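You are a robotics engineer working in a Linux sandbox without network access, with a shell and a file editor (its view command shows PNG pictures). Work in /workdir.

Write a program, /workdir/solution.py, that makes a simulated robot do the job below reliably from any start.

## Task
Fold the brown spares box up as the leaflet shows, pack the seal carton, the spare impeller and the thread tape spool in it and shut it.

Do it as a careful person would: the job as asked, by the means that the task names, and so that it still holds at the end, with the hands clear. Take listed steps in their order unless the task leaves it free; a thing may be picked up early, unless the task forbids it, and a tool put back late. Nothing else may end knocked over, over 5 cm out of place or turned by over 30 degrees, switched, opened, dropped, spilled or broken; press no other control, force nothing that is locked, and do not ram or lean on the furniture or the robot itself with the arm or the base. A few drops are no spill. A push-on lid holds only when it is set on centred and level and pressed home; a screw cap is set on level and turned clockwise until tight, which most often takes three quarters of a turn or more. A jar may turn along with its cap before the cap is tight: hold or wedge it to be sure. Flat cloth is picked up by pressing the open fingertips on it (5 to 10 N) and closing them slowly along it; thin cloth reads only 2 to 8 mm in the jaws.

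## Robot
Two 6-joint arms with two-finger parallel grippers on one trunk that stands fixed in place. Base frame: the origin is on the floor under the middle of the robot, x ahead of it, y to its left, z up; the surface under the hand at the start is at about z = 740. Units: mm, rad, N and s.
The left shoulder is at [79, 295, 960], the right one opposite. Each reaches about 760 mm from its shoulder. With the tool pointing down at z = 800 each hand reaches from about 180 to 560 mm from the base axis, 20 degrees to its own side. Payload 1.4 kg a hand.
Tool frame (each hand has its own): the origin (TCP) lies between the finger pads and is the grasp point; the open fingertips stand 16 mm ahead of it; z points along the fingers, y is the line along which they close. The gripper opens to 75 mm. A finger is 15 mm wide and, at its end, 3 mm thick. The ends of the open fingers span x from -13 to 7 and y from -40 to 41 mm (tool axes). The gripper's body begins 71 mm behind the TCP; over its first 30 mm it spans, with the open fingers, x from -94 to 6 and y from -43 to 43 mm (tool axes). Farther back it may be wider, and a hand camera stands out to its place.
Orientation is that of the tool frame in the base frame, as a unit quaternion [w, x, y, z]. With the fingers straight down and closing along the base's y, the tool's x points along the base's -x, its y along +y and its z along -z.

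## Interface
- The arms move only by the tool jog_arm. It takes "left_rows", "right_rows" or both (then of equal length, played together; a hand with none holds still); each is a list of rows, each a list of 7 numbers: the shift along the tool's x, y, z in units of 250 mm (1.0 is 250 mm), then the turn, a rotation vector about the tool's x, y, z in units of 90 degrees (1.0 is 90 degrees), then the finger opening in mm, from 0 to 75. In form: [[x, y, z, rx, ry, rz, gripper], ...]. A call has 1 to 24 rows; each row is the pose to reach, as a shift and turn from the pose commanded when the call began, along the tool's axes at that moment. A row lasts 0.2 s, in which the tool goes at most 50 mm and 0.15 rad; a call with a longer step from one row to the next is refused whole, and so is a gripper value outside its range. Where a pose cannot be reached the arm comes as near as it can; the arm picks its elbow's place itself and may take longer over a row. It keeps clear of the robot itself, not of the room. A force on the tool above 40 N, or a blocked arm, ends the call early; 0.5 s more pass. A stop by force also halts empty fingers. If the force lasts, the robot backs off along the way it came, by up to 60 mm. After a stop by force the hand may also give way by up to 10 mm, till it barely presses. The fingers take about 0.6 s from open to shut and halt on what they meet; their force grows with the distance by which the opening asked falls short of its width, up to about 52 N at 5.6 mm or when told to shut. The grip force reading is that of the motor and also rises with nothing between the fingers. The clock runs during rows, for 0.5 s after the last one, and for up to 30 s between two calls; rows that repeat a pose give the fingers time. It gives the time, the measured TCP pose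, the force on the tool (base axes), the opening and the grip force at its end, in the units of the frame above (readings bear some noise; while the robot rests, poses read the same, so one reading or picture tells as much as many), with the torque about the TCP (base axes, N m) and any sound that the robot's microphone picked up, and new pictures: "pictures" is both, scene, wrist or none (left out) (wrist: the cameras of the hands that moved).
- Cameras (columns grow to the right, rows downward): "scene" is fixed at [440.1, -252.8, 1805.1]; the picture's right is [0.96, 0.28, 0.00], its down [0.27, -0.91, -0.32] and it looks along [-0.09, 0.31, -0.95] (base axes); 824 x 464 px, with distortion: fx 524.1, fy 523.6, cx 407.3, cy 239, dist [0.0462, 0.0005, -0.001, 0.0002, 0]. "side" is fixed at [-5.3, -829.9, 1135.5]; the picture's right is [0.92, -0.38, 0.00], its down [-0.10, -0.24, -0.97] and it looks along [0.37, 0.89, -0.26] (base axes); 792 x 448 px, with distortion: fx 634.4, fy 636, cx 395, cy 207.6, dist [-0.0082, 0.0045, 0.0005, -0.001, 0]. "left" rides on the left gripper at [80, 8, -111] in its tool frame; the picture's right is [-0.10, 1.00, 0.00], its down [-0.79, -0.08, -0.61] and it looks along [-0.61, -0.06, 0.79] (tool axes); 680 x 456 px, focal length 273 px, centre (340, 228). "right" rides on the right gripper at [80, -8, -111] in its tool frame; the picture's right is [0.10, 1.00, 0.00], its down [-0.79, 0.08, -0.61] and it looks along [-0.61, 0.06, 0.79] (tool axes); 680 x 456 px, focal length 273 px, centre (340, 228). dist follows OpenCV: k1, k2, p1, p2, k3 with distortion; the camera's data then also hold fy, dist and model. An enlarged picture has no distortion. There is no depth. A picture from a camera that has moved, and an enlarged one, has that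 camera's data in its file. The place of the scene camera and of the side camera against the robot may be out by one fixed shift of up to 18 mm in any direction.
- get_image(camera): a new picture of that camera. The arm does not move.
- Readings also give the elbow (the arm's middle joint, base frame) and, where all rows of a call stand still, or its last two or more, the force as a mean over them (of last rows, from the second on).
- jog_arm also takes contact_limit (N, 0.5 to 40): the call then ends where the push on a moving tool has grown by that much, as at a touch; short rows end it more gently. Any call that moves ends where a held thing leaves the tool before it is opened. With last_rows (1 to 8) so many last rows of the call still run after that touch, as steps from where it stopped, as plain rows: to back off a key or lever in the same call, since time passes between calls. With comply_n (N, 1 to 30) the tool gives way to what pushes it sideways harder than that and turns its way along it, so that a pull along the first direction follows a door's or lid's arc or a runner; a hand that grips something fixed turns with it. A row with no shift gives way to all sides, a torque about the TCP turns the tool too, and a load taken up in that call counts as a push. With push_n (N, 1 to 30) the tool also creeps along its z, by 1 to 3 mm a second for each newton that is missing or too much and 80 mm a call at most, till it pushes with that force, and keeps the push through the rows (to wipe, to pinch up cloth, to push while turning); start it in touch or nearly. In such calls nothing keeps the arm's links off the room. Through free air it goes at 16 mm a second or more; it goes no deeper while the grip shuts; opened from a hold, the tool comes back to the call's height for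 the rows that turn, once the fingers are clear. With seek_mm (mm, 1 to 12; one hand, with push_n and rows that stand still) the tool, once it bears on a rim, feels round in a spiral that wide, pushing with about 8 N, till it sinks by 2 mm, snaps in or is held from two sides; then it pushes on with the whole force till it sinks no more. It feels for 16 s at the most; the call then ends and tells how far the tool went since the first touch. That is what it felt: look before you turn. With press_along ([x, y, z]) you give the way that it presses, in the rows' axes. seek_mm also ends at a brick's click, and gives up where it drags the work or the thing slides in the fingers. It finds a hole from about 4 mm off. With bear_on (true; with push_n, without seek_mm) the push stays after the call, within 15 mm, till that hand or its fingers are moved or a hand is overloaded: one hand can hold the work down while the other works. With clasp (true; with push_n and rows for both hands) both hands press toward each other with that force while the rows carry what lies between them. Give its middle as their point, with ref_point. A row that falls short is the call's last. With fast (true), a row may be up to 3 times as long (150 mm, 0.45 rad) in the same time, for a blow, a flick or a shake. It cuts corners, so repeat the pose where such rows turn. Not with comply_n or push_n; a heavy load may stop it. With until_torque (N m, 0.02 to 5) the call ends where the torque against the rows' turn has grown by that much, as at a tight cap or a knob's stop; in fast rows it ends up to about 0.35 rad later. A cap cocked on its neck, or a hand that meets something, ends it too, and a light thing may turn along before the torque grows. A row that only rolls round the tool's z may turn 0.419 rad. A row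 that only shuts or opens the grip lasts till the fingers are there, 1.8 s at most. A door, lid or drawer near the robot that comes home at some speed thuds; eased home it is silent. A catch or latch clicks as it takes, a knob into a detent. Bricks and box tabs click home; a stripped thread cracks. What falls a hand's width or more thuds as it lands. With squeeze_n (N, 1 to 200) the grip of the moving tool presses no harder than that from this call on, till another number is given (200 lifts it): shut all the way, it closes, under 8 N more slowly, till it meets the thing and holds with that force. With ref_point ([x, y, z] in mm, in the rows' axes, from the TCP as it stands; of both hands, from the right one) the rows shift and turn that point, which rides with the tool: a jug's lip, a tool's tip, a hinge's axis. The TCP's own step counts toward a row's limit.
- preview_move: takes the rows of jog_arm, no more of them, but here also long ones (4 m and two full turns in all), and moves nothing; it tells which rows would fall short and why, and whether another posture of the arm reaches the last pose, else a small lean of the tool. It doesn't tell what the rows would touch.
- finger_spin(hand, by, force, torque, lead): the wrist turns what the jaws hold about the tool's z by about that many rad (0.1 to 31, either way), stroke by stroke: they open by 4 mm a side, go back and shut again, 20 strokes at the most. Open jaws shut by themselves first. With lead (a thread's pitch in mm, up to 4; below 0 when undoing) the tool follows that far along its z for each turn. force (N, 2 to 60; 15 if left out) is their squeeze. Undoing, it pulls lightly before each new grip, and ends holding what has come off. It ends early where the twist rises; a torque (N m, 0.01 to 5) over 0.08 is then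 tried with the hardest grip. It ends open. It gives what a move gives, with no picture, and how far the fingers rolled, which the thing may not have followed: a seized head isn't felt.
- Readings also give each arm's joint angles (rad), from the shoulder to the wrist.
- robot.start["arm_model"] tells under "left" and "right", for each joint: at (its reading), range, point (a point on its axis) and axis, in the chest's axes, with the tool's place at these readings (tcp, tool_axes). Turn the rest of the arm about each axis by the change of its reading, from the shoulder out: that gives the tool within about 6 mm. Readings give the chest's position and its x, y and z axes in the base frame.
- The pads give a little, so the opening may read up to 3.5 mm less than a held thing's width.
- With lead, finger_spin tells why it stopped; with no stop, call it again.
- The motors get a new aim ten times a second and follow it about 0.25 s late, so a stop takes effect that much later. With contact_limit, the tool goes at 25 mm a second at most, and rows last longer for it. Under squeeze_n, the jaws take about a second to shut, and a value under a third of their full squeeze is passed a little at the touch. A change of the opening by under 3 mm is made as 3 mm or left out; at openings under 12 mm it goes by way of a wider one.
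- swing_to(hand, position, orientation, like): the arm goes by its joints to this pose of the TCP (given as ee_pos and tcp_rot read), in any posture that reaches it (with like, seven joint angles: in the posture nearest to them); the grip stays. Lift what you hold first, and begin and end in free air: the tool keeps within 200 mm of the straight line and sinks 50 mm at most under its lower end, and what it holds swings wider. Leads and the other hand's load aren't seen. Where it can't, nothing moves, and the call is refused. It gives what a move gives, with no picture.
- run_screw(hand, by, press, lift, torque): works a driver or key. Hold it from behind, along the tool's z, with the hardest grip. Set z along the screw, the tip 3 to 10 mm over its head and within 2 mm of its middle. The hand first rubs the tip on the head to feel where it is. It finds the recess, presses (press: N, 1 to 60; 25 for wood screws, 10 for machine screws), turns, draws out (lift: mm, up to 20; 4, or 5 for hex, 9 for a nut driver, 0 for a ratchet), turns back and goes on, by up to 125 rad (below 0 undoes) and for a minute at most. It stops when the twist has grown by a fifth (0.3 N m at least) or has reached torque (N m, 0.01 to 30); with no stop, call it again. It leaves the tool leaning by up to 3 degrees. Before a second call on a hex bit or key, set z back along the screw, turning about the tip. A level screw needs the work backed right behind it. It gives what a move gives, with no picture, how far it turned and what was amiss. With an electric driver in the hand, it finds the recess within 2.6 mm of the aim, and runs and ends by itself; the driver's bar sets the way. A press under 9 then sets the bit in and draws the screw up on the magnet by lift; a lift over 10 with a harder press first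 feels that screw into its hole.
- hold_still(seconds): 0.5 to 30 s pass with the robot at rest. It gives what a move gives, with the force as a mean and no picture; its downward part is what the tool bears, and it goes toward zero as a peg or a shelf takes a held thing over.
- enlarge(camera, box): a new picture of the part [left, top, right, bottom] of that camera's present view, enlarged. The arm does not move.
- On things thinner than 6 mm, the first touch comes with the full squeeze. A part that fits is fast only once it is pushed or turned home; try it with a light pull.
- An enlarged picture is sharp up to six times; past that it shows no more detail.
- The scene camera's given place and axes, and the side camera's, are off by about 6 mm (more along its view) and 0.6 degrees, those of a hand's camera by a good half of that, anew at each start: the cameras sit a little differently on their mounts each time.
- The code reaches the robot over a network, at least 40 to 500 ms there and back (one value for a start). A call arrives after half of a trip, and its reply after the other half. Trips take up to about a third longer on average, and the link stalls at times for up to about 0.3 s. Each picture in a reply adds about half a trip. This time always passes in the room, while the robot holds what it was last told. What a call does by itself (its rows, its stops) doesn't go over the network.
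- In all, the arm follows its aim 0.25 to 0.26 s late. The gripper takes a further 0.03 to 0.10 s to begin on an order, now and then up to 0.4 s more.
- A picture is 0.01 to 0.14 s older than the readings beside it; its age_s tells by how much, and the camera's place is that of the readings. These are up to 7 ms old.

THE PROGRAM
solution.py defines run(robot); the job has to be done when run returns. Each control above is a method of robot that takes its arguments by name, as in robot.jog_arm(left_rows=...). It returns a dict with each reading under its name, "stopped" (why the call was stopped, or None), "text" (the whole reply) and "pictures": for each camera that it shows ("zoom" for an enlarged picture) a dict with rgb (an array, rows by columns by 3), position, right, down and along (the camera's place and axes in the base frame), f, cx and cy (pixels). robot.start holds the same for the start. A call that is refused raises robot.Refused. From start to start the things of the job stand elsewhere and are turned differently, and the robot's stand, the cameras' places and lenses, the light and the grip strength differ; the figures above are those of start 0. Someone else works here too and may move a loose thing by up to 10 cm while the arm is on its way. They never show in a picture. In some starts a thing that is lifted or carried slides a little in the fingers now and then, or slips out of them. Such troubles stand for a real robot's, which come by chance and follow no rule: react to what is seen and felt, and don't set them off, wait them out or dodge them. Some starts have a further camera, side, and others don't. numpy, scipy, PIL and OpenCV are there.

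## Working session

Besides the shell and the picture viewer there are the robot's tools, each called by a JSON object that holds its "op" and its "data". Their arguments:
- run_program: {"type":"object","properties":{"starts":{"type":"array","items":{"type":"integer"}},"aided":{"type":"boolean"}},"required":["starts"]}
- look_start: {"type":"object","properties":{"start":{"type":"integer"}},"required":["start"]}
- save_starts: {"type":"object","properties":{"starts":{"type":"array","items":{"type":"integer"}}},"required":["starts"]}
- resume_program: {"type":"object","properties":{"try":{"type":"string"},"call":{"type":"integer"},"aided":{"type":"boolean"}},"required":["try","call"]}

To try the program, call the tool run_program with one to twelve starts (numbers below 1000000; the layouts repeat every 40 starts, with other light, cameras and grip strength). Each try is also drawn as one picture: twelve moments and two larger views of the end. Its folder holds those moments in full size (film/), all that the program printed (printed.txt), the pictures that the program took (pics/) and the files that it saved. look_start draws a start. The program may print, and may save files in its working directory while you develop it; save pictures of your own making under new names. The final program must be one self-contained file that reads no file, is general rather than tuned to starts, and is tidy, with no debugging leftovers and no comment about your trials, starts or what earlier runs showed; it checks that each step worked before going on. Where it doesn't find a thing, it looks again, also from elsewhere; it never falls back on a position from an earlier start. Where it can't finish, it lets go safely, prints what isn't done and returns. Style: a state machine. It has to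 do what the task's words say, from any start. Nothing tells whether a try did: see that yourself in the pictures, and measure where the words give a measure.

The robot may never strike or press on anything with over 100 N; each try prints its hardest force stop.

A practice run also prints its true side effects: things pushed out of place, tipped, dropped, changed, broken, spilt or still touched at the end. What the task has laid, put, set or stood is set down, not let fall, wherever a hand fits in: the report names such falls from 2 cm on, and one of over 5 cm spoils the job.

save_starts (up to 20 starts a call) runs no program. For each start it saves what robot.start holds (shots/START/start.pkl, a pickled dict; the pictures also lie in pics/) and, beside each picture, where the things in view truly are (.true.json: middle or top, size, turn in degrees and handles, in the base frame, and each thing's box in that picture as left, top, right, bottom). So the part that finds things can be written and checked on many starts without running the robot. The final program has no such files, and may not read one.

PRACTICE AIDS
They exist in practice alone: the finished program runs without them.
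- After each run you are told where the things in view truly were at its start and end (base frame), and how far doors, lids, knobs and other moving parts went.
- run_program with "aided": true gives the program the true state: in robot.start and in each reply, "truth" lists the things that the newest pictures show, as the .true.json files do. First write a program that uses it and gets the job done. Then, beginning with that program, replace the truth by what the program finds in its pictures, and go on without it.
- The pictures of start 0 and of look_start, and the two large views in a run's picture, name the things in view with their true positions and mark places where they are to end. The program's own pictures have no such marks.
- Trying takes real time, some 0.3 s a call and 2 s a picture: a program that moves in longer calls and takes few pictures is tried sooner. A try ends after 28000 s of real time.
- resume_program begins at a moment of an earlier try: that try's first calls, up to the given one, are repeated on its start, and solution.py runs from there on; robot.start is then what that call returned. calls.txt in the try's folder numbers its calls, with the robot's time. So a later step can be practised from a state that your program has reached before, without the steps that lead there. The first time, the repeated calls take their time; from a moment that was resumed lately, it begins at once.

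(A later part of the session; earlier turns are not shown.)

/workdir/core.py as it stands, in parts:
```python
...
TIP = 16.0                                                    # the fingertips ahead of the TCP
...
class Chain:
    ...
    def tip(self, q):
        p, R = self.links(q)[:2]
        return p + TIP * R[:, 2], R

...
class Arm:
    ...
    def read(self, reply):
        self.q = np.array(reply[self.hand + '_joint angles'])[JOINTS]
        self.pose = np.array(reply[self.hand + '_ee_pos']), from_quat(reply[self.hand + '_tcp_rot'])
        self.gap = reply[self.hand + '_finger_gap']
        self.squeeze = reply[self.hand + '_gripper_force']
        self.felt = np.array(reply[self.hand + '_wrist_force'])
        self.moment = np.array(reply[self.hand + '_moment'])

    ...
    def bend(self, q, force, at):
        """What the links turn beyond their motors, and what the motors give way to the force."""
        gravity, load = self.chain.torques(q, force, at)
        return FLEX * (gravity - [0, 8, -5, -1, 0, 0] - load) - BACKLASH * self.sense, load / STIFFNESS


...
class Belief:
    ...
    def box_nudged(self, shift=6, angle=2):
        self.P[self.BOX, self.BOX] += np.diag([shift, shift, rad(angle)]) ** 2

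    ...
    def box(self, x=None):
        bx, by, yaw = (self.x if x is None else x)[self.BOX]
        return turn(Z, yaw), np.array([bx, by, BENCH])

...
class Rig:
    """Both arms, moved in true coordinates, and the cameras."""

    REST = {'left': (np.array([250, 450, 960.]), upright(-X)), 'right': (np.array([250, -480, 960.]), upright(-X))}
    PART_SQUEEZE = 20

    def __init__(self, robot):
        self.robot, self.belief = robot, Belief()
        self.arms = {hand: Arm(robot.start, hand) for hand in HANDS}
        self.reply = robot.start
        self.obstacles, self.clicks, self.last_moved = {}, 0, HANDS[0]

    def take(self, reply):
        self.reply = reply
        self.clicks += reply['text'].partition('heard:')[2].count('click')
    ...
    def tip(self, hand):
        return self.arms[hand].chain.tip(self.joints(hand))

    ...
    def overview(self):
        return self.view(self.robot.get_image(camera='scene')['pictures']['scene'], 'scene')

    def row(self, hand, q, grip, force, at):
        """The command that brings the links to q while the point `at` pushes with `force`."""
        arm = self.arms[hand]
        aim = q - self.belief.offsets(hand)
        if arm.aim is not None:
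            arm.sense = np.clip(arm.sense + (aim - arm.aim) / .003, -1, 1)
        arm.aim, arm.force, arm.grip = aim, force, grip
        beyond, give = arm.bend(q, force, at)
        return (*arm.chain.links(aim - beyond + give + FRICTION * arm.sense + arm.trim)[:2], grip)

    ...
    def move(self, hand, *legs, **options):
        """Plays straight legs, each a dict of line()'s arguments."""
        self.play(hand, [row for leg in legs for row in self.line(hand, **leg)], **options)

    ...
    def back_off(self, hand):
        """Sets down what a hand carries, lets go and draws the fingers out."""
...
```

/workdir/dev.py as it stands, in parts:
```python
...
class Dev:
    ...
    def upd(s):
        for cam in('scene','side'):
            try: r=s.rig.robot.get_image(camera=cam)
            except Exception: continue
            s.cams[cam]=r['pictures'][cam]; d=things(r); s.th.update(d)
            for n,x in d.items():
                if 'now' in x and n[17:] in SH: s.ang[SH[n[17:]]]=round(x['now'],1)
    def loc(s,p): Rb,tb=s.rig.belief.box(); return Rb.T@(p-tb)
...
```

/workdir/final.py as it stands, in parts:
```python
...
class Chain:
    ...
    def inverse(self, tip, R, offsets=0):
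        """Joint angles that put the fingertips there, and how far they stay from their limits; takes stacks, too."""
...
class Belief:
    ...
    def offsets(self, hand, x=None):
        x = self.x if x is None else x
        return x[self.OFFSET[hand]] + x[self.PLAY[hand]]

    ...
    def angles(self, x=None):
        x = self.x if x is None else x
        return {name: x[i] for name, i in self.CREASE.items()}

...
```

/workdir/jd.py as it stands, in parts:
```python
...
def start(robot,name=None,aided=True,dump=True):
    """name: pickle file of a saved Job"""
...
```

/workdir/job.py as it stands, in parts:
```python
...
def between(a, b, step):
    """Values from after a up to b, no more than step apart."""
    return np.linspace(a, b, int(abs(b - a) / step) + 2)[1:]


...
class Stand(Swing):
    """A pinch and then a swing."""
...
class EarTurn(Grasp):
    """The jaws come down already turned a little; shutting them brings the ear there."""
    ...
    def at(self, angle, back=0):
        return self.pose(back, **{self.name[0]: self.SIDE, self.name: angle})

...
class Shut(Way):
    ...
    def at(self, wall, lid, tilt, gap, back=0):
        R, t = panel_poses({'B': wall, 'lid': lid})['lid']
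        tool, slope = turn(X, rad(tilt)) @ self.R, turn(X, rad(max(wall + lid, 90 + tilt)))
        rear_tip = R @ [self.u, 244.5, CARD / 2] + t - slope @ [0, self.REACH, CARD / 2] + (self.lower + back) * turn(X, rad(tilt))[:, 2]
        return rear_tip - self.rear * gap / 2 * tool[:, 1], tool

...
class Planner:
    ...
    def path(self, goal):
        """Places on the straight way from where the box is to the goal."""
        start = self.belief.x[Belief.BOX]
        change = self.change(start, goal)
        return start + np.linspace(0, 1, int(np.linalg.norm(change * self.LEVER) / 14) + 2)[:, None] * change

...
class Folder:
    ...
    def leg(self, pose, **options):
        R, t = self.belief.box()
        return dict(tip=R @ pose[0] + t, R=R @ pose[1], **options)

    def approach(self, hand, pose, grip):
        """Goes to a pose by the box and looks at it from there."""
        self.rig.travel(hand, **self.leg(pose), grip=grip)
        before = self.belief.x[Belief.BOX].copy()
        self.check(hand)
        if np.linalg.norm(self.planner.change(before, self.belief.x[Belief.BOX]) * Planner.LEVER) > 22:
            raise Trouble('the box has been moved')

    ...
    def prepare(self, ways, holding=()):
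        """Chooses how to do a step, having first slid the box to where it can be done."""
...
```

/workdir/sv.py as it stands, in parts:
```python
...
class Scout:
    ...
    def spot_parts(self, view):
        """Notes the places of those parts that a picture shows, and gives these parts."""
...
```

View /workdir/m.png

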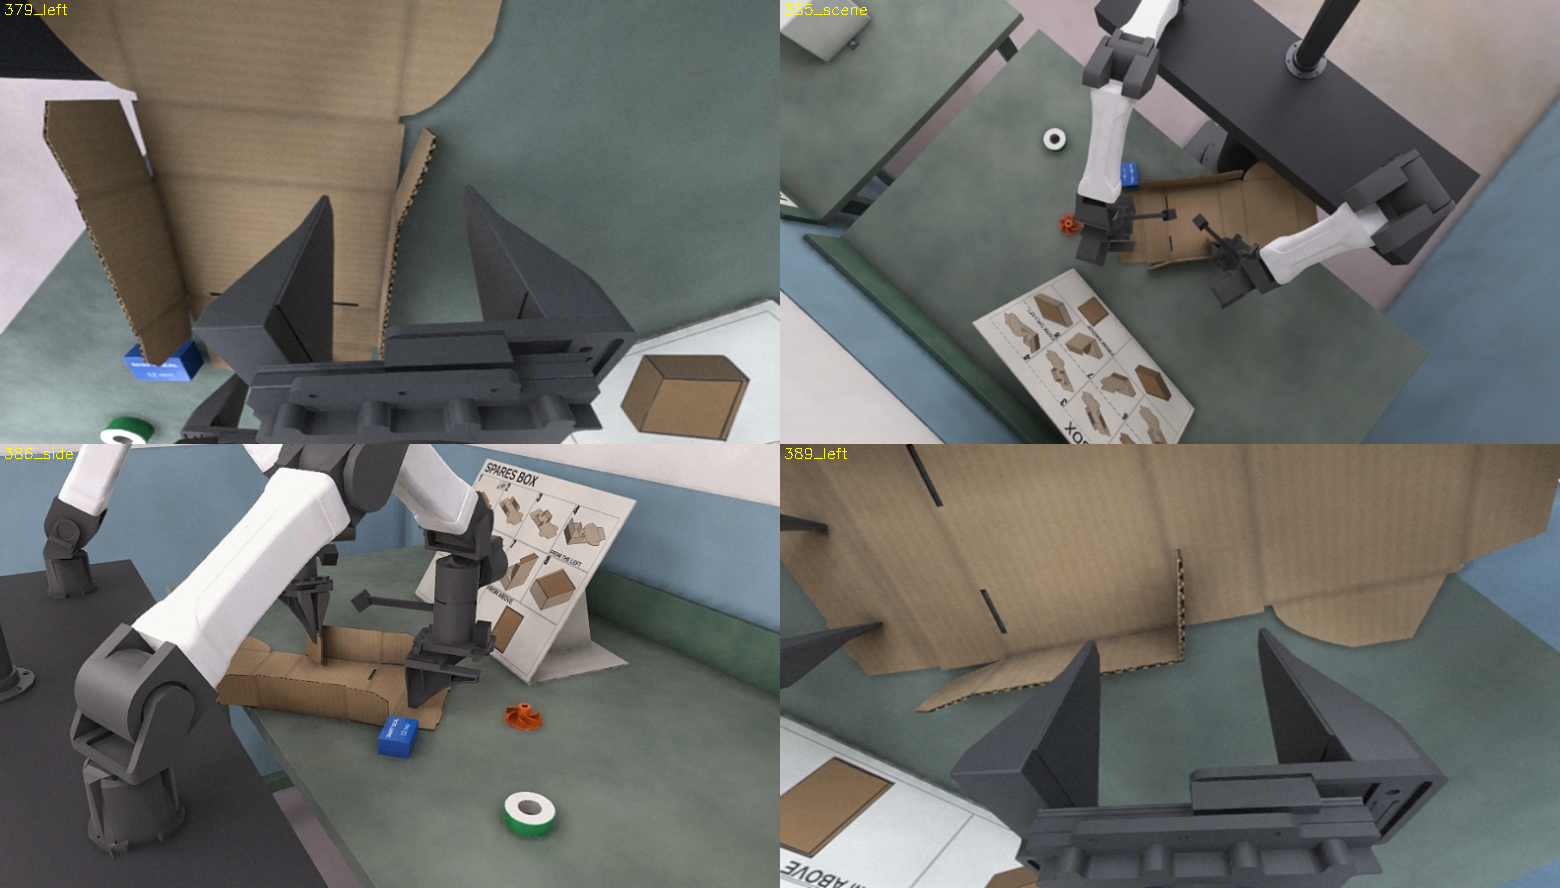

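```bash
cd /workdir; cat > t12.py <<'E'
from jd import *
for run,n,name,flip,lean,hand in (('080_start2',339,'RB',1,-12,'left'),('080_start1',166,'RB',1,-12,'left'),('080_start1',294,'RF',-1,-12,'right'),('080_start2',402,'LB',-1,0,'left')):
    J,_,ex=pickle.load(open(f'runs/{run}/s{n}.pkl','rb'))
    w=EarTurn(name,J.belief.angles(),flip,lean); c=J.rig.arms[hand].chain
    print(run,name,J.belief.x[42:45],'off',deg(J.belief.offsets(hand)))
    for a in (20,90,130,148):
        l=J.folder.leg(w.at(a)); q,room=c.inverse(l['tip'],l['R'],J.belief.offsets(hand)); print(a,w.at(a)[0],deg(q-J.belief.offsets(hand)),round(room,2))
print(deg(c.low),deg(c.high))
E
python t12.py; grep -n -A12 "BACK_EARS call 339" runs/080_start2/printed.txt | cut -c1-200 | grep -v "stops so far: 1, the hardest at 40 N$"
```

```text
080_start2 RB [365.6  50.7   0.7] off [-0.1 -0.9  1.1 -0.6  0.3  1.1]
20 [ 74.7 100.6  38.7] [23.  45.7 88.8 59.3 88.4 -7.7] 0.75
90 [48.5 63.  40. ] [16.9 40.7 97.9 50.  77.1 55.7] 1.0
130 [57.8 37.3 39.6] [ 15.9  34.1 109.4  37.2  75.3  95.8] 0.97
148 [67.2 29.1 39.1] [ 16.5  31.2 114.4  31.4  76.4 114.9] 0.14
080_start1 RB [391.9  86.2   0.7] off [ 0.3 -0.6  0.4 -3.6 -0.1 -2.2]
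20 [ 74.7 100.6  38.7] [16.6 47.5 85.5 64.2 89.9 -9.3] 0.62
90 [48.5 63.  40. ] [10.5 43.4 93.3 56.4 78.2 53.9] 0.83
130 [57.8 37.3 39.6] [  9.2  36.7 105.   43.8  75.8  93.5] 1.07
148 [67.2 29.1 39.1] [  9.6  33.7 110.2  37.7  76.5 112.4] 0.24
080_start1 RF [417.2  94.2   0.2] off [ 0.2 -0.3 -0.1 -1.   3.4  0.5]
20 [  74.7 -100.6   38.7] [ 34.4  81.9  13.9  80.3  76.6 -47.6] -0.4
90 [ 48.5 -63.   40. ] [38.5 81.6 13.9 77.8 90.6 25.4] -0.22
130 [ 57.8 -37.3  39.6] [40.1 82.  13.9 83.6 96.3 67. ] -0.63
148 [ 67.2 -29.1  39.1] [40.4 82.2 13.9 87.1 97.2 85.5] -0.89
080_start2 LB [402.6 115.4   0.3] off [ 0.1 -0.9  0.9 -0.7  0.4  1.1]
20 [-74.7 100.6  38.7] [ 15.2  12.  138.4  27.6  91.1  99.3] 0.82
90 [-48.5  63.   40. ] [ 22.   27.3 115.1  35.8  91.4  36.1] 1.37
130 [-57.8  37.3  39.6] [ 30.8  31.2 109.1  38.3  91.8   4.9] 1.3
148 [-67.2  29.1  39.1] [ 35.   31.3 109.2  38.2  91.9  -8.9] 1.3
[-148.  -88.    2.  -88.    2. -118.] [173. 118. 175.  88. 178. 118.]
163:== BACK_EARS call 339 t=528 box (366,51,41)
164-plan left ('RB', 1, -12) ('I', -150, 90, 0)
175- turned {'F': -1.3, 'R': 82.1, 'RB': 134.0} [362, 36] 46.0 [50.1 34.4 38.9] F[-0.7 -0.3  1.5] g2.5/53.4 hold 11.6
```

```bash
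cd /workdir; grep -E "^==" runs/080_start2/log.txt | head -12; python - <<'E'
s=open('core.py').read()
s=s.replace('''        beyond, give = arm.bend(q, force, at)
        return''','''        beyond, give = arm.bend(q, force * min(1, self.MOST_GIVE / (np.abs(arm.bend(q, force, at)[1]).max() + 1e-9)), at)
        return''')
s=s.replace('''    PART_SQUEEZE = 20
''','''    PART_SQUEEZE = 20
    MOST_GIVE = .13     # rad by which a joint may be held back before the arm counts as blocked
''')
open('core.py','w').write(s)
E
cat > solution.py <<'E'
import sys; sys.path.insert(0,'/workdir')
from jd import *
def trial(J,d,hand,way,P,S,lim,back=0,top=14):
    f=J.folder; rig=J.rig; arm=rig.arms[hand]; width=way.width; tilt=-4; middle=width+5-37.5
    def M():
        m=arm.moment-np.cross(TIP*arm.pose[1][:,2]/1000,arm.felt); return round(-m@J.belief.box()[0]@way.axis,2)
    def rolled(tilt,gap):
        pose=way.pose(middle-gap/2,3,tilt,-gap/2); return f.leg(pose,force=-16*Z,point=-way.outer*gap/2*Y)
    J.belief.box_nudged(); f.approach(hand,way.pose(middle,30,tilt),75)
    rig.move(hand,f.leg(way.pose(middle,8,tilt)),f.leg(way.pose(middle,-1.5,tilt),step=3))
    rig.move(hand,f.leg(way.pose(middle,1,tilt),force=-16*Z)); ms=[M()]
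    for count in range(16):
        ob=M()<=-.3
        if count and not ob: break
        tilt+=.5 if ob else -2
        rig.move(hand,f.leg(way.pose(middle,1,tilt),rows=2)); ms.append(M())
    if M()>.1 or back:
        tilt-=.5*(M()>.1)+back; rig.move(hand,f.leg(way.pose(middle,1,tilt),rows=2)); ms.append(M())
    rig.move(hand,dict(grip=width+14,force=-P*Z,rows=2)); ms.append(('c',M()))
    rig.move(hand,dict(grip=width+9,rows=2)); ms.append(M())
    rig.move(hand,dict(grip=width-lim,rows=8),squeeze_n=S); ms.append(M())
    gap=arm.gap; g1=(arm.gap,arm.squeeze,round(arm.felt[2],1)); lv=tilt; p1=d.loc(rig.tip(hand)[0])-way.origin
    rig.robot.get_image(camera=hand)
    rig.move(hand,*[rolled(t,gap) for t in between(tilt,top,4)])
    d.upd(); a=d.ang[way.name]
    print(f'P{P} S{S} b{back} lv{lv}',*ms,'|',g1,p1@way.out,'->',arm.gap,arm.squeeze,'ANG',a,d.th['brown spares box']['centre'][:2])
    rig.move(hand,*[rolled(t,gap) for t in between(top,0,5)]); arm.grip=arm.gap
    rig.move(hand,dict(grip=75,force=0*Z,rows=3),f.leg(way.pose(middle,30,-4)),squeeze_n=200)
def run(robot):
    J,d=start(robot,'080_2_'+CALL,dump=False)
    J.scout.spot_parts(J.rig.overview())
    hand,way,_=J.folder.prepare([Stand('R',-1,12,149)])
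    for k in range(3):
        for a in ((10,14,8),(16,9,10),(16,7,10),(16,9,10,.5),(16,12,10)):
            try: trial(J,d,hand,way,*a)
            except Trouble as e: print(e); J.rig.back_off(hand)
E
```

```text
== SURVEY call 0 t=0 box (0,0,0)
== SIDES call 14 t=38 box (474,83,25)
== SIDES call 57 t=125 box (475,86,25)
== SIDES call 174 t=272 box (390,73,43)
== RECOVER call 185 t=287 box (389,72,43)
== SIDES call 197 t=317 box (384,68,42)
== RECOVER call 289 t=421 box (370,53,41)
== SIDES call 299 t=449 box (369,52,41)
== SIDES call 339 t=528 box (366,51,41)
== BACK_EARS call 339 t=528 box (366,51,41)
== BACK_EARS call 360 t=586 box (359,40,45)
== BACK_EARS call 402 t=683 box (403,115,15)
```

```bash
cd /workdir; sed -i "s/'080_2_'+CALL/'080_2_174'/" solution.py
```

```text
(no output)
```

{"op": "resume_program", "data": {"try": "080_start2", "call": 174, "aided": true}}

```text
start 2: the program ran to its end; ended at 754 s after 233 calls; force stops 0; side effects: none; picture: runs/081_start2/film.png
truly, at the start (base frame, mm): brown spares box middle [474.0, 76.0, 741.0], turned 25.0 degrees; seal carton middle [387.0, -149.0, 752.0], turned 52.0 degrees; brown spares box inside top [473.0, 78.0, 743.0], turned 25.0 degrees; spare impeller middle [560.0, -182.0, 751.0], turned 113.0 degrees; thread tape spool middle [431.0, -344.0, 749.0], turned 14.0 degrees; brown spares box left back ear middle [332.0, 113.0, 742.0], turned to 0.0 degrees (shut 90.0, open 0.0); brown spares box left side middle [370.0, 29.0, 741.0], turned to 0.0 degrees (shut 90.0, open 0.0); brown spares box left lid wing middle [303.0, 203.0, 742.0], turned to 0.0 degrees (shut 90.0, open 0.0); brown spares box left front ear middle [409.0, -55.0, 741.0], turned to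 0.0 degrees (shut 90.0, open 0.0); brown spares box back wall middle [435.0, 162.0, 742.0], turned to 0.0 degrees (shut 90.0, open 0.0); brown spares box lid middle [398.0, 243.0, 742.0], turned to -0.0 degrees (shut 90.0, open 0.0); brown spares box front wall middle [513.0, -9.0, 741.0], turned to -0.0 degrees (shut 90.0, open 0.0); brown spares box wall top middle [526.0, -37.0, 741.0], turned to 0.0 degrees (shut 90.0, open 0.0); brown spares box lid flap middle [363.0, 320.0, 741.0], turned to 0.0 degrees (shut 90.0, open 0.0); brown spares box inner wall middle [539.0, -65.0, 741.0], turned to 0.0 degrees (shut 90.0, open 0.0); brown spares box right back ear middle [539.0, 208.0, 741.0], turned to 0.0 degrees (shut 90.0, open 0.0)
truly, at the end (base frame, mm): brown spares box middle [358.0, 23.0, 742.0], turned 45.0 degrees; seal carton middle [382.0, -157.0, 752.0], turned 48.0 degrees; brown spares box inside top [356.0, 25.0, 743.0], turned 45.0 degrees; spare impeller middle [560.0, -182.0, 751.0], turned 113.0 degrees; thread tape spool middle [431.0, -344.0, 749.0], turned 14.0 degrees; brown spares box right side middle [438.0, 104.0, 747.0], turned to 12.3 degrees (shut 90.0, open 0.0); brown spares box right back ear middle [372.0, 169.0, 748.0], turned to 0.3 degrees (shut 90.0, open 0.0); brown spares box right front ear middle [503.0, 38.0, 747.0], turned to 0.3 degrees (shut 90.0, open 0.0); brown spares box back wall middle [291.0, 90.0, 742.0], turned to 0.0 degrees (shut 90.0, open 0.0); brown spares box front wall middle [424.0, -43.0, 742.0], turned to 0.2 degrees (shut 90.0, open 0.0); brown spares box wall top middle [446.0, -65.0, 742.0], turned to -0.1 degrees (shut 90.0, open 0.0); brown spares box right lid wing middle [298.0, 227.0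, 742.0], turned to 0.3 degrees (shut 90.0, open 0.0); brown spares box inner wall middle [468.0, -86.0, 742.0], turned to -0.1 degrees (shut 90.0, open 0.0); brown spares box left side middle [294.0, -40.0, 769.0], turned to 84.0 degrees (shut 90.0, open 0.0); brown spares box lid middle [228.0, 153.0, 742.0], turned to -0.0 degrees (shut 90.0, open 0.0); brown spares box left back ear middle [227.0, 23.0, 769.0], turned to -6.3 degrees (shut 90.0, open 0.0)
truly, parts that move: brown spares box left back ear turns from 90 (shut) to 0 (open) degrees: 0 at the start, -18.3 to 0.2 on the way, -6.3 at the end; brown spares box left side turns from 90 (shut) to 0 (open) degrees: 0 at the start, 0 to 144.4 on the way, 84 at the end; brown spares box left lid wing turns from 90 (shut) to 0 (open) degrees: 0 at the start, 0 to 0.1 on the way, 0.1 at the end; brown spares box left front ear turns from 90 (shut) to 0 (open) degrees: 0 at the start, -18 to 0 on the way, -6.1 at the end; brown spares box back wall turns from 90 (shut) to 0 (open) degrees: 0 at the start, -0.6 to 0.7 on the way, 0 at the end; brown spares box lid turns from 90 (shut) to 0 (open) degrees: -0 at the start, -0.2 to -0 on the way, -0 at the end; brown spares box front wall turns from 90 (shut) to 0 (open) degrees: -0 at the start, -0 to 0.3 on the way, 0.2 at the end; brown spares box wall top turns from 90 (shut) to 0 (open) degrees: 0 at the start, -0.1 to 0 on the way, -0.1 at the end
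plan left ('R', -1, 12, 0, 149) None
P10 S14 b0 lv-3.5 -0.6 -0.05 ('c', np.float64(0.0)) -0.01 0.28 | (48.6, 6.0, np.float64(8.5)) 28.111546118765972 -> 47.2 0.1 ANG 0.1 [389.0, 66.0]
P16 S9 b0 lv-3.0 -0.6 -0.48 -0.28 ('c', np.float64(-0.03)) -0.18 0.31 | (55.4, 7.4, np.float64(17.0)) 26.938181521587964 -> 43.6 0.0 ANG 0.1 [385.0, 63.0]
P16 S7 b0 lv-3.0 -0.65 -0.42 -0.38 0.14 -0.51 ('c', np.float64(-0.26)) -0.19 -0.03 | (55.4, 4.2, np.float64(16.2)) 27.739362975592897 -> 50.0 9.9 ANG 17.5 [381.0, 60.0]
P16 S9 b0.5 lv-4.0 -0.55 -0.43 0.14 -0.68 ('c', np.float64(-0.43)) -0.43 0.09 | (48.6, 6.4, np.float64(18.4)) 31.143695081996526 -> 48.6 5.8 ANG 21.2 [378.0, 55.0]
P16 S12 b0 lv-3.5 -0.49 -0.16 ('c', np.float64(-0.01)) -0.1 0.33 | (57.6, 8.1, np.float64(15.5)) 26.785668326506894 -> 51.8 3.2 ANG 21.5 [372.0, 48.0]
P10 S14 b0 lv-3.0 -0.58 -0.37 -0.08 ('c', np.float64(0.1)) 0.18 0.24 | (48.6, 7.6, np.float64(8.7)) 27.933557321539865 -> 48.2 7.9 ANG 22.4 [369.0, 42.0]
P16 S9 b0 lv-2.5 -0.55 -0.41 -0.32 -0.12 ('c', np.float64(0.11)) 0.4 0.23 | (65.2, 5.9, np.float64(15.8)) 22.702155237992542 -> 59.8 5.7 ANG 24.2 [363.0, 36.0]
P16 S7 b0 lv-3.5 -0.51 -0.22 ('c', np.float64(0.02)) -0.11 0.1 | (59.0, 5.0, np.float64(15.9)) 25.642324080548946 -> 55.8 5.3 ANG 27.4 [364.0, 37.0]
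P16 S9 b0.5 lv-3.5 -0.54 -0.46 -0.28 -0.33 ('c', np.float64(-0.35)) -0.16 0.08 | (52.6, 6.4, np.float64(16.3)) 28.609658808885513 -> 50.0 16.6 ANG 29.3 [365.0, 37.0]
P16 S12 b0 lv-2.5 -0.68 -0.59 -0.35 -0.24 ('c', np.float64(-0.08)) -0.01 0.3 | (58.3, 8.3, np.float64(16.8)) 24.65822004287996 -> 52.9 6.0 ANG 27.1 [363.0, 35.0]
P10 S14 b0 lv-2.5 -0.57 -0.36 -0.34 -0.19 ('c', np.float64(0.06)) 0.15 0.36 | (49.0, 10.4, np.float64(10.8)) 25.85852298703739 -> 48.6 9.4 ANG 28.3 [361.0, 32.0]
P16 S9 b0 lv-2.5 -0.59 -0.44 -0.4 -0.19 ('c', np.float64(-0.04)) 0.05 0.2 | (61.9, 5.8, np.float64(16.9)) 23.719604202497237 -> 56.9 5.8 ANG 26.7 [359.0, 27.0]
P16 S7 b0 lv-3.0 -0.52 -0.43 -0.22 ('c', np.float64(0.05)) 0.18 0.14 | (64.4, 4.8, np.float64(17.3)) 22.70611701272938 -> 57.6 6.3 ANG 31.2 [359.0, 26.0]
P16 S9 b0.5 lv-3.5 -0.61 -0.4 -0.25 -0.25 ('c', np.float64(-0.33)) -0.38 0.29 | (51.8, 12.5, np.float64(15.3)) 27.93385214285405 -> 51.1 9.6 ANG 31.6 [360.0, 26.0]
P16 S12 b0 lv-3.0 -0.66 -0.42 -0.27 ('c', np.float64(-0.05)) 0.11 0.43 | (56.5, 8.8, np.float64(17.4)) 26.165458583372498 -> 50.8 13.4 ANG 31.2 [359.0, 26.0]
```

```bash
cd /workdir; cat > exp_pinch.py <<'E'
import sys; sys.path.insert(0,'/workdir')
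from jd import *
def trial(J,d,hand,way,P,S,steep,pull=2,lim=10,top=9):
    f=J.folder; rig=J.rig; arm=rig.arms[hand]; width=way.width; tilt=-4; middle=width+5-37.5
    def M():
        m=arm.moment-np.cross(TIP*arm.pose[1][:,2]/1000,arm.felt); return float(round(-m@J.belief.box()[0]@way.axis,2))
    def rolled(tilt,gap):
        pose=way.pose(mid-gap/2,3,tilt,-gap/2); return f.leg(pose,force=-16*Z,point=-way.outer*gap/2*Y)
    J.belief.box_nudged(); f.approach(hand,way.pose(middle,30,tilt),75)
    rig.move(hand,f.leg(way.pose(middle,8,tilt)),f.leg(way.pose(middle,-1.5,tilt),step=3))
    rig.move(hand,f.leg(way.pose(middle,1,tilt),force=-16*Z))
    for count in range(16):
        ob=M()<=-.3
        if count and not ob: break
        tilt+=.5 if ob else -2
        rig.move(hand,f.leg(way.pose(middle,1,tilt),rows=2))
    ms=[M()]; lv=tilt
    tilt-=.5*(M()>.1)+steep*.4
    rig.move(hand,f.leg(way.pose(middle,1,tilt),grip=width+14,force=-P*Z,rows=2))
    tilt-=steep*.6
    rig.move(hand,f.leg(way.pose(middle,1,tilt),grip=width+9,rows=2)); ms.append(M())
    rig.move(hand,dict(grip=width-lim,rows=8),squeeze_n=S); ms.append(M())
    gap=arm.gap; sq=arm.squeeze; mid=(d.loc(rig.tip(hand)[0])-way.origin)@way.out; m0=mid; mid=mid-pull if pull<9 else middle
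    rig.move(hand,*[rolled(t,gap) for t in between(tilt,top,3)])
    d.upd(); a=d.ang[way.name]
    print(f'P{P} S{S} st{steep} pull{pull} lv{lv}',*ms,f'| g{gap}/{sq} outer {m0+gap/2:.1f} ->',arm.gap,arm.squeeze,'ANG',a,*d.th['brown spares box']['centre'][:2])
    rig.move(hand,*[rolled(t,gap) for t in between(top,-3,5)]); arm.grip=arm.gap
    rig.move(hand,dict(grip=75,force=0*Z,rows=3),f.leg(way.pose(middle,20,-4)),squeeze_n=200)
    if a>2: rig.move(hand,f.leg(way.pose(5,20,-4)),f.leg(way.pose(5,1,-4),step=4),dict(force=-5*Z,rows=4),dict(force=0*Z),f.leg(way.pose(5,25,-4)))
E
cat > solution.py <<'E'
import sys; sys.path.insert(0,'/workdir')
from exp_pinch import *
def run(robot):
    J,d=start(robot,'080_2_174',dump=False)
    J.scout.spot_parts(J.rig.overview())
    hand,way,_=J.folder.prepare([Stand('R',-1,12,149)])
    for k in range(4):
        for a in ((16,9,0),(16,9,1),(16,9,2),(16,12,1),(10,14,1),(16,6,1)):
            try: trial(J,d,hand,way,*a)
            except Trouble as e: print(e); J.rig.back_off(hand)
E
```

```text
(no output)
```

{"op": "resume_program", "data": {"try": "080_start2", "call": 174, "aided": true}}

```text
start 2: the program ran to its end; ended at 848 s after 372 calls; force stops 1, the hardest at 40 N; side effects: none; picture: runs/082_start2/film.png
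truly, at the start (base frame, mm): brown spares box middle [474.0, 76.0, 741.0], turned 25.0 degrees; seal carton middle [387.0, -149.0, 752.0], turned 52.0 degrees; brown spares box inside top [473.0, 78.0, 743.0], turned 25.0 degrees; spare impeller middle [560.0, -182.0, 751.0], turned 113.0 degrees; thread tape spool middle [431.0, -344.0, 749.0], turned 14.0 degrees; brown spares box left back ear middle [332.0, 113.0, 742.0], turned to 0.0 degrees (shut 90.0, open 0.0); brown spares box left side middle [370.0, 29.0, 741.0], turned to 0.0 degrees (shut 90.0, open 0.0); brown spares box left lid wing middle [303.0, 203.0, 742.0], turned to 0.0 degrees (shut 90.0, open 0.0); brown spares box left front ear middle [409.0, -55.0, 741.0], turned to 0.0 degrees (shut 90.0, open 0.0); brown spares box back wall middle [435.0, 162.0, 742.0], turned to 0.0 degrees (shut 90.0, open 0.0); brown spares box lid middle [398.0, 243.0, 742.0], turned to -0.0 degrees (shut 90.0, open 0.0); brown spares box front wall middle [513.0, -9.0, 741.0], turned to -0.0 degrees (shut 90.0, open 0.0); brown spares box wall top middle [526.0, -37.0, 741.0], turned to 0.0 degrees (shut 90.0, open 0.0); brown spares box lid flap middle [363.0, 320.0, 741.0], turned to 0.0 degrees (shut 90.0, open 0.0); brown spares box inner wall middle [539.0, -65.0, 741.0], turned to 0.0 degrees (shut 90.0, open 0.0); brown spares box right back ear middle [539.0, 208.0, 741.0], turned to 0.0 degrees (shut 90.0, open 0.0)
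truly, at the end (base frame, mm): brown spares box middle [388.0, 64.0, 742.0], turned 39.0 degrees; seal carton middle [387.0, -149.0, 752.0], turned 52.0 degrees; brown spares box inside top [387.0, 65.0, 743.0], turned 39.0 degrees; spare impeller middle [560.0, -182.0, 751.0], turned 113.0 degrees; thread tape spool middle [431.0, -344.0, 749.0], turned 14.0 degrees; brown spares box right side middle [477.0, 136.0, 742.0], turned to -0.2 degrees (shut 90.0, open 0.0); brown spares box right back ear middle [418.0, 208.0, 742.0], turned to 0.8 degrees (shut 90.0, open 0.0); brown spares box right front ear middle [535.0, 64.0, 742.0], turned to 0.3 degrees (shut 90.0, open 0.0); brown spares box back wall middle [328.0, 137.0, 742.0], turned to -0.0 degrees (shut 90.0, open 0.0); brown spares box front wall middle [448.0, -9.0, 742.0], turned to 0.1 degrees (shut 90.0, open 0.0); brown spares box wall top middle [467.0, -33.0, 742.0], turned to 0.0 degrees (shut 90.0, open 0.0); brown spares box right lid wing middle [350.0, 273.0, 742.0], turned to 0.3 degrees (shut 90.0, open 0.0); brown spares box left side middle [319.0, 8.0, 769.0], turned to 83.7 degrees (shut 90.0, open 0.0); brown spares box inner wall middle [486.0, -57.0, 742.0], turned to 0.0 degrees (shut 90.0, open 0.0); brown spares box lid middle [272.0, 206.0, 742.0], turned to 0.0 degrees (shut 90.0, open 0.0); brown spares box left back ear middle [258.0, 77.0, 768.0], turned to -6.3 degrees (shut 90.0, open 0.0)
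truly, parts that move: brown spares box left back ear turns from 90 (shut) to 0 (open) degrees: 0 at the start, -6.7 to 0 on the way, -6.3 at the end; brown spares box left side turns from 90 (shut) to 0 (open) degrees: 0 at the start, 0 to 85 on the way, 83.7 at the end; brown spares box left lid wing turns from 90 (shut) to 0 (open) degrees: 0 at the start, 0 to 0 on the way, 0 at the end; brown spares box left front ear turns from 90 (shut) to 0 (open) degrees: 0 at the start, -6.4 to 0 on the way, -6.4 at the end; brown spares box back wall turns from 90 (shut) to 0 (open) degrees: 0 at the start, 0 to 0.1 on the way, -0 at the end; brown spares box lid turns from 90 (shut) to 0 (open) degrees: -0 at the start, -0.1 to -0 on the way, 0 at the end; brown spares box front wall turns from 90 (shut) to 0 (open) degrees: -0 at the start, -0 to 0.4 on the way, 0.1 at the end; brown spares box wall top turns from 90 (shut) to 0 (open) degrees: 0 at the start, -0.1 to 0 on the way, 0 at the end
.4 outer 54.4 -> 45.7 8.8 ANG 12.1 391.0 68.0
P16 S9 st2 pull2 lv-3.0 -0.04 -0.63 -0.09 | g45.0/4.6 outer 55.5 -> 43.9 0.0 ANG 0.0 389.0 67.0
  # 220 stopped in row 3 (left hand): the force on the tool passed its limit at 40 N (the readings are from after the stop); the commanded pose is now the measured one
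a move was stopped: stopped in row 3 (left hand): the force on the tool passed its limit at 40 N (the readings are from after the stop); the commanded pose is now the measured one
P16 S12 st1 pull2 lv-2.5 -0.1 -0.47 0.18 | g47.9/7.5 outer 54.3 -> 47.9 8.6 ANG 11.8 391.0 68.0
P10 S14 st1 pull2 lv-3.0 -0.21 -0.35 -0.03 | g45.4/2.4 outer 51.7 -> 44.6 0.1 ANG 0.0 387.0 66.0
P16 S6 st1 pull2 lv-2.5 0.16 -0.6 0.03 | g45.7/5.3 outer 53.9 -> 44.6 0.1 ANG 0.0 383.0 64.0
P16 S9 st0 pull2 lv-2.5 -0.16 0.19 0.26 | g65.2/6.6 outer 56.0 -> 62.3 8.1 ANG 12.7 387.0 66.0
P16 S9 st1 pull2 lv-2.5 0.35 -0.62 0.46 | g45.7/13.7 outer 54.7 -> 42.8 0.0 ANG 0.0 386.0 66.0
P16 S9 st2 pull2 lv-2.5 -0.23 -0.63 -0.06 | g46.1/4.9 outer 54.3 -> 45.0 0.0 ANG 0.0 383.0 63.0
P16 S12 st1 pull2 lv-2.5 -0.19 -0.5 0.29 | g46.4/9.9 outer 53.4 -> 46.4 8.6 ANG 11.8 387.0 66.0
P10 S14 st1 pull2 lv-3.0 -0.23 -0.42 0.12 | g44.6/5.9 outer 51.6 -> 43.2 0.0 ANG 0.0 382.0 62.0
P16 S6 st1 pull2 lv-2.0 0.11 -0.49 0.13 | g47.5/6.7 outer 52.8 -> 47.5 7.0 ANG 11.6 386.0 65.0
P16 S9 st0 pull2 lv-3.0 -0.25 0.01 0.39 | g59.8/7.8 outer 55.6 -> 59.4 5.8 ANG 12.1 382.0 62.0
P16 S9 st1 pull2 lv-2.5 0.15 -0.52 0.21 | g46.8/8.0 outer 55.1 -> 46.8 8.1 ANG 11.8 382.0 62.0
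P16 S9 st2 pull2 lv-3.0 -0.28 -0.66 -0.09 | g45.7/4.2 outer 56.0 -> 44.3 0.0 ANG 0.0 381.0 61.0
P16 S12 st1 pull2 lv-2.5 -0.15 -0.42 0.29 | g46.8/10.1 outer 54.2 -> 46.4 8.0 ANG 11.5 385.0 64.0
P10 S14 st1 pull2 lv-2.5 -0.12 -0.34 0.14 | g46.1/4.9 outer 51.0 -> 44.6 0.0 ANG 0.0 380.0 59.0
P16 S6 st1 pull2 lv-2.5 -0.06 -0.51 -0.22 | g53.3/3.3 outer 54.1 -> 50.0 4.9 ANG 11.7 383.0 62.0
P16 S9 st0 pull2 lv-2.5 0.17 -0.33 0.21 | g52.2/7.3 outer 54.1 -> 49.3 11.4 ANG 11.7 380.0 60.0
P16 S9 st1 pull2 lv-2.5 -0.25 -0.48 0.22 | g45.7/9.6 outer 53.4 -> 45.7 8.2 ANG 11.8 377.0 58.0
P16 S9 st2 pull2 lv-2.5 -0.03 -0.67 0.24 | g46.1/9.2 outer 56.0 -> 45.7 7.4 ANG 11.0 376.0 57.0
P16 S12 st1 pull2 lv-2.5 0.26 -0.56 0.1 | g45.7/7.0 outer 54.7 -> 44.3 0.0 ANG 0.0 380.0 59.0
P10 S14 st1 pull2 lv-2.5 -0.21 -0.38 0.16 | g46.1/5.7 outer 51.0 -> 44.6 0.1 ANG 0.0 382.0 61.0
P16 S6 st1 pull2 lv-2.5 -0.22 -0.48 -0.04 | g46.8/4.8 outer 52.6 -> 45.7 0.1 ANG 0.0 385.0 63.0
```

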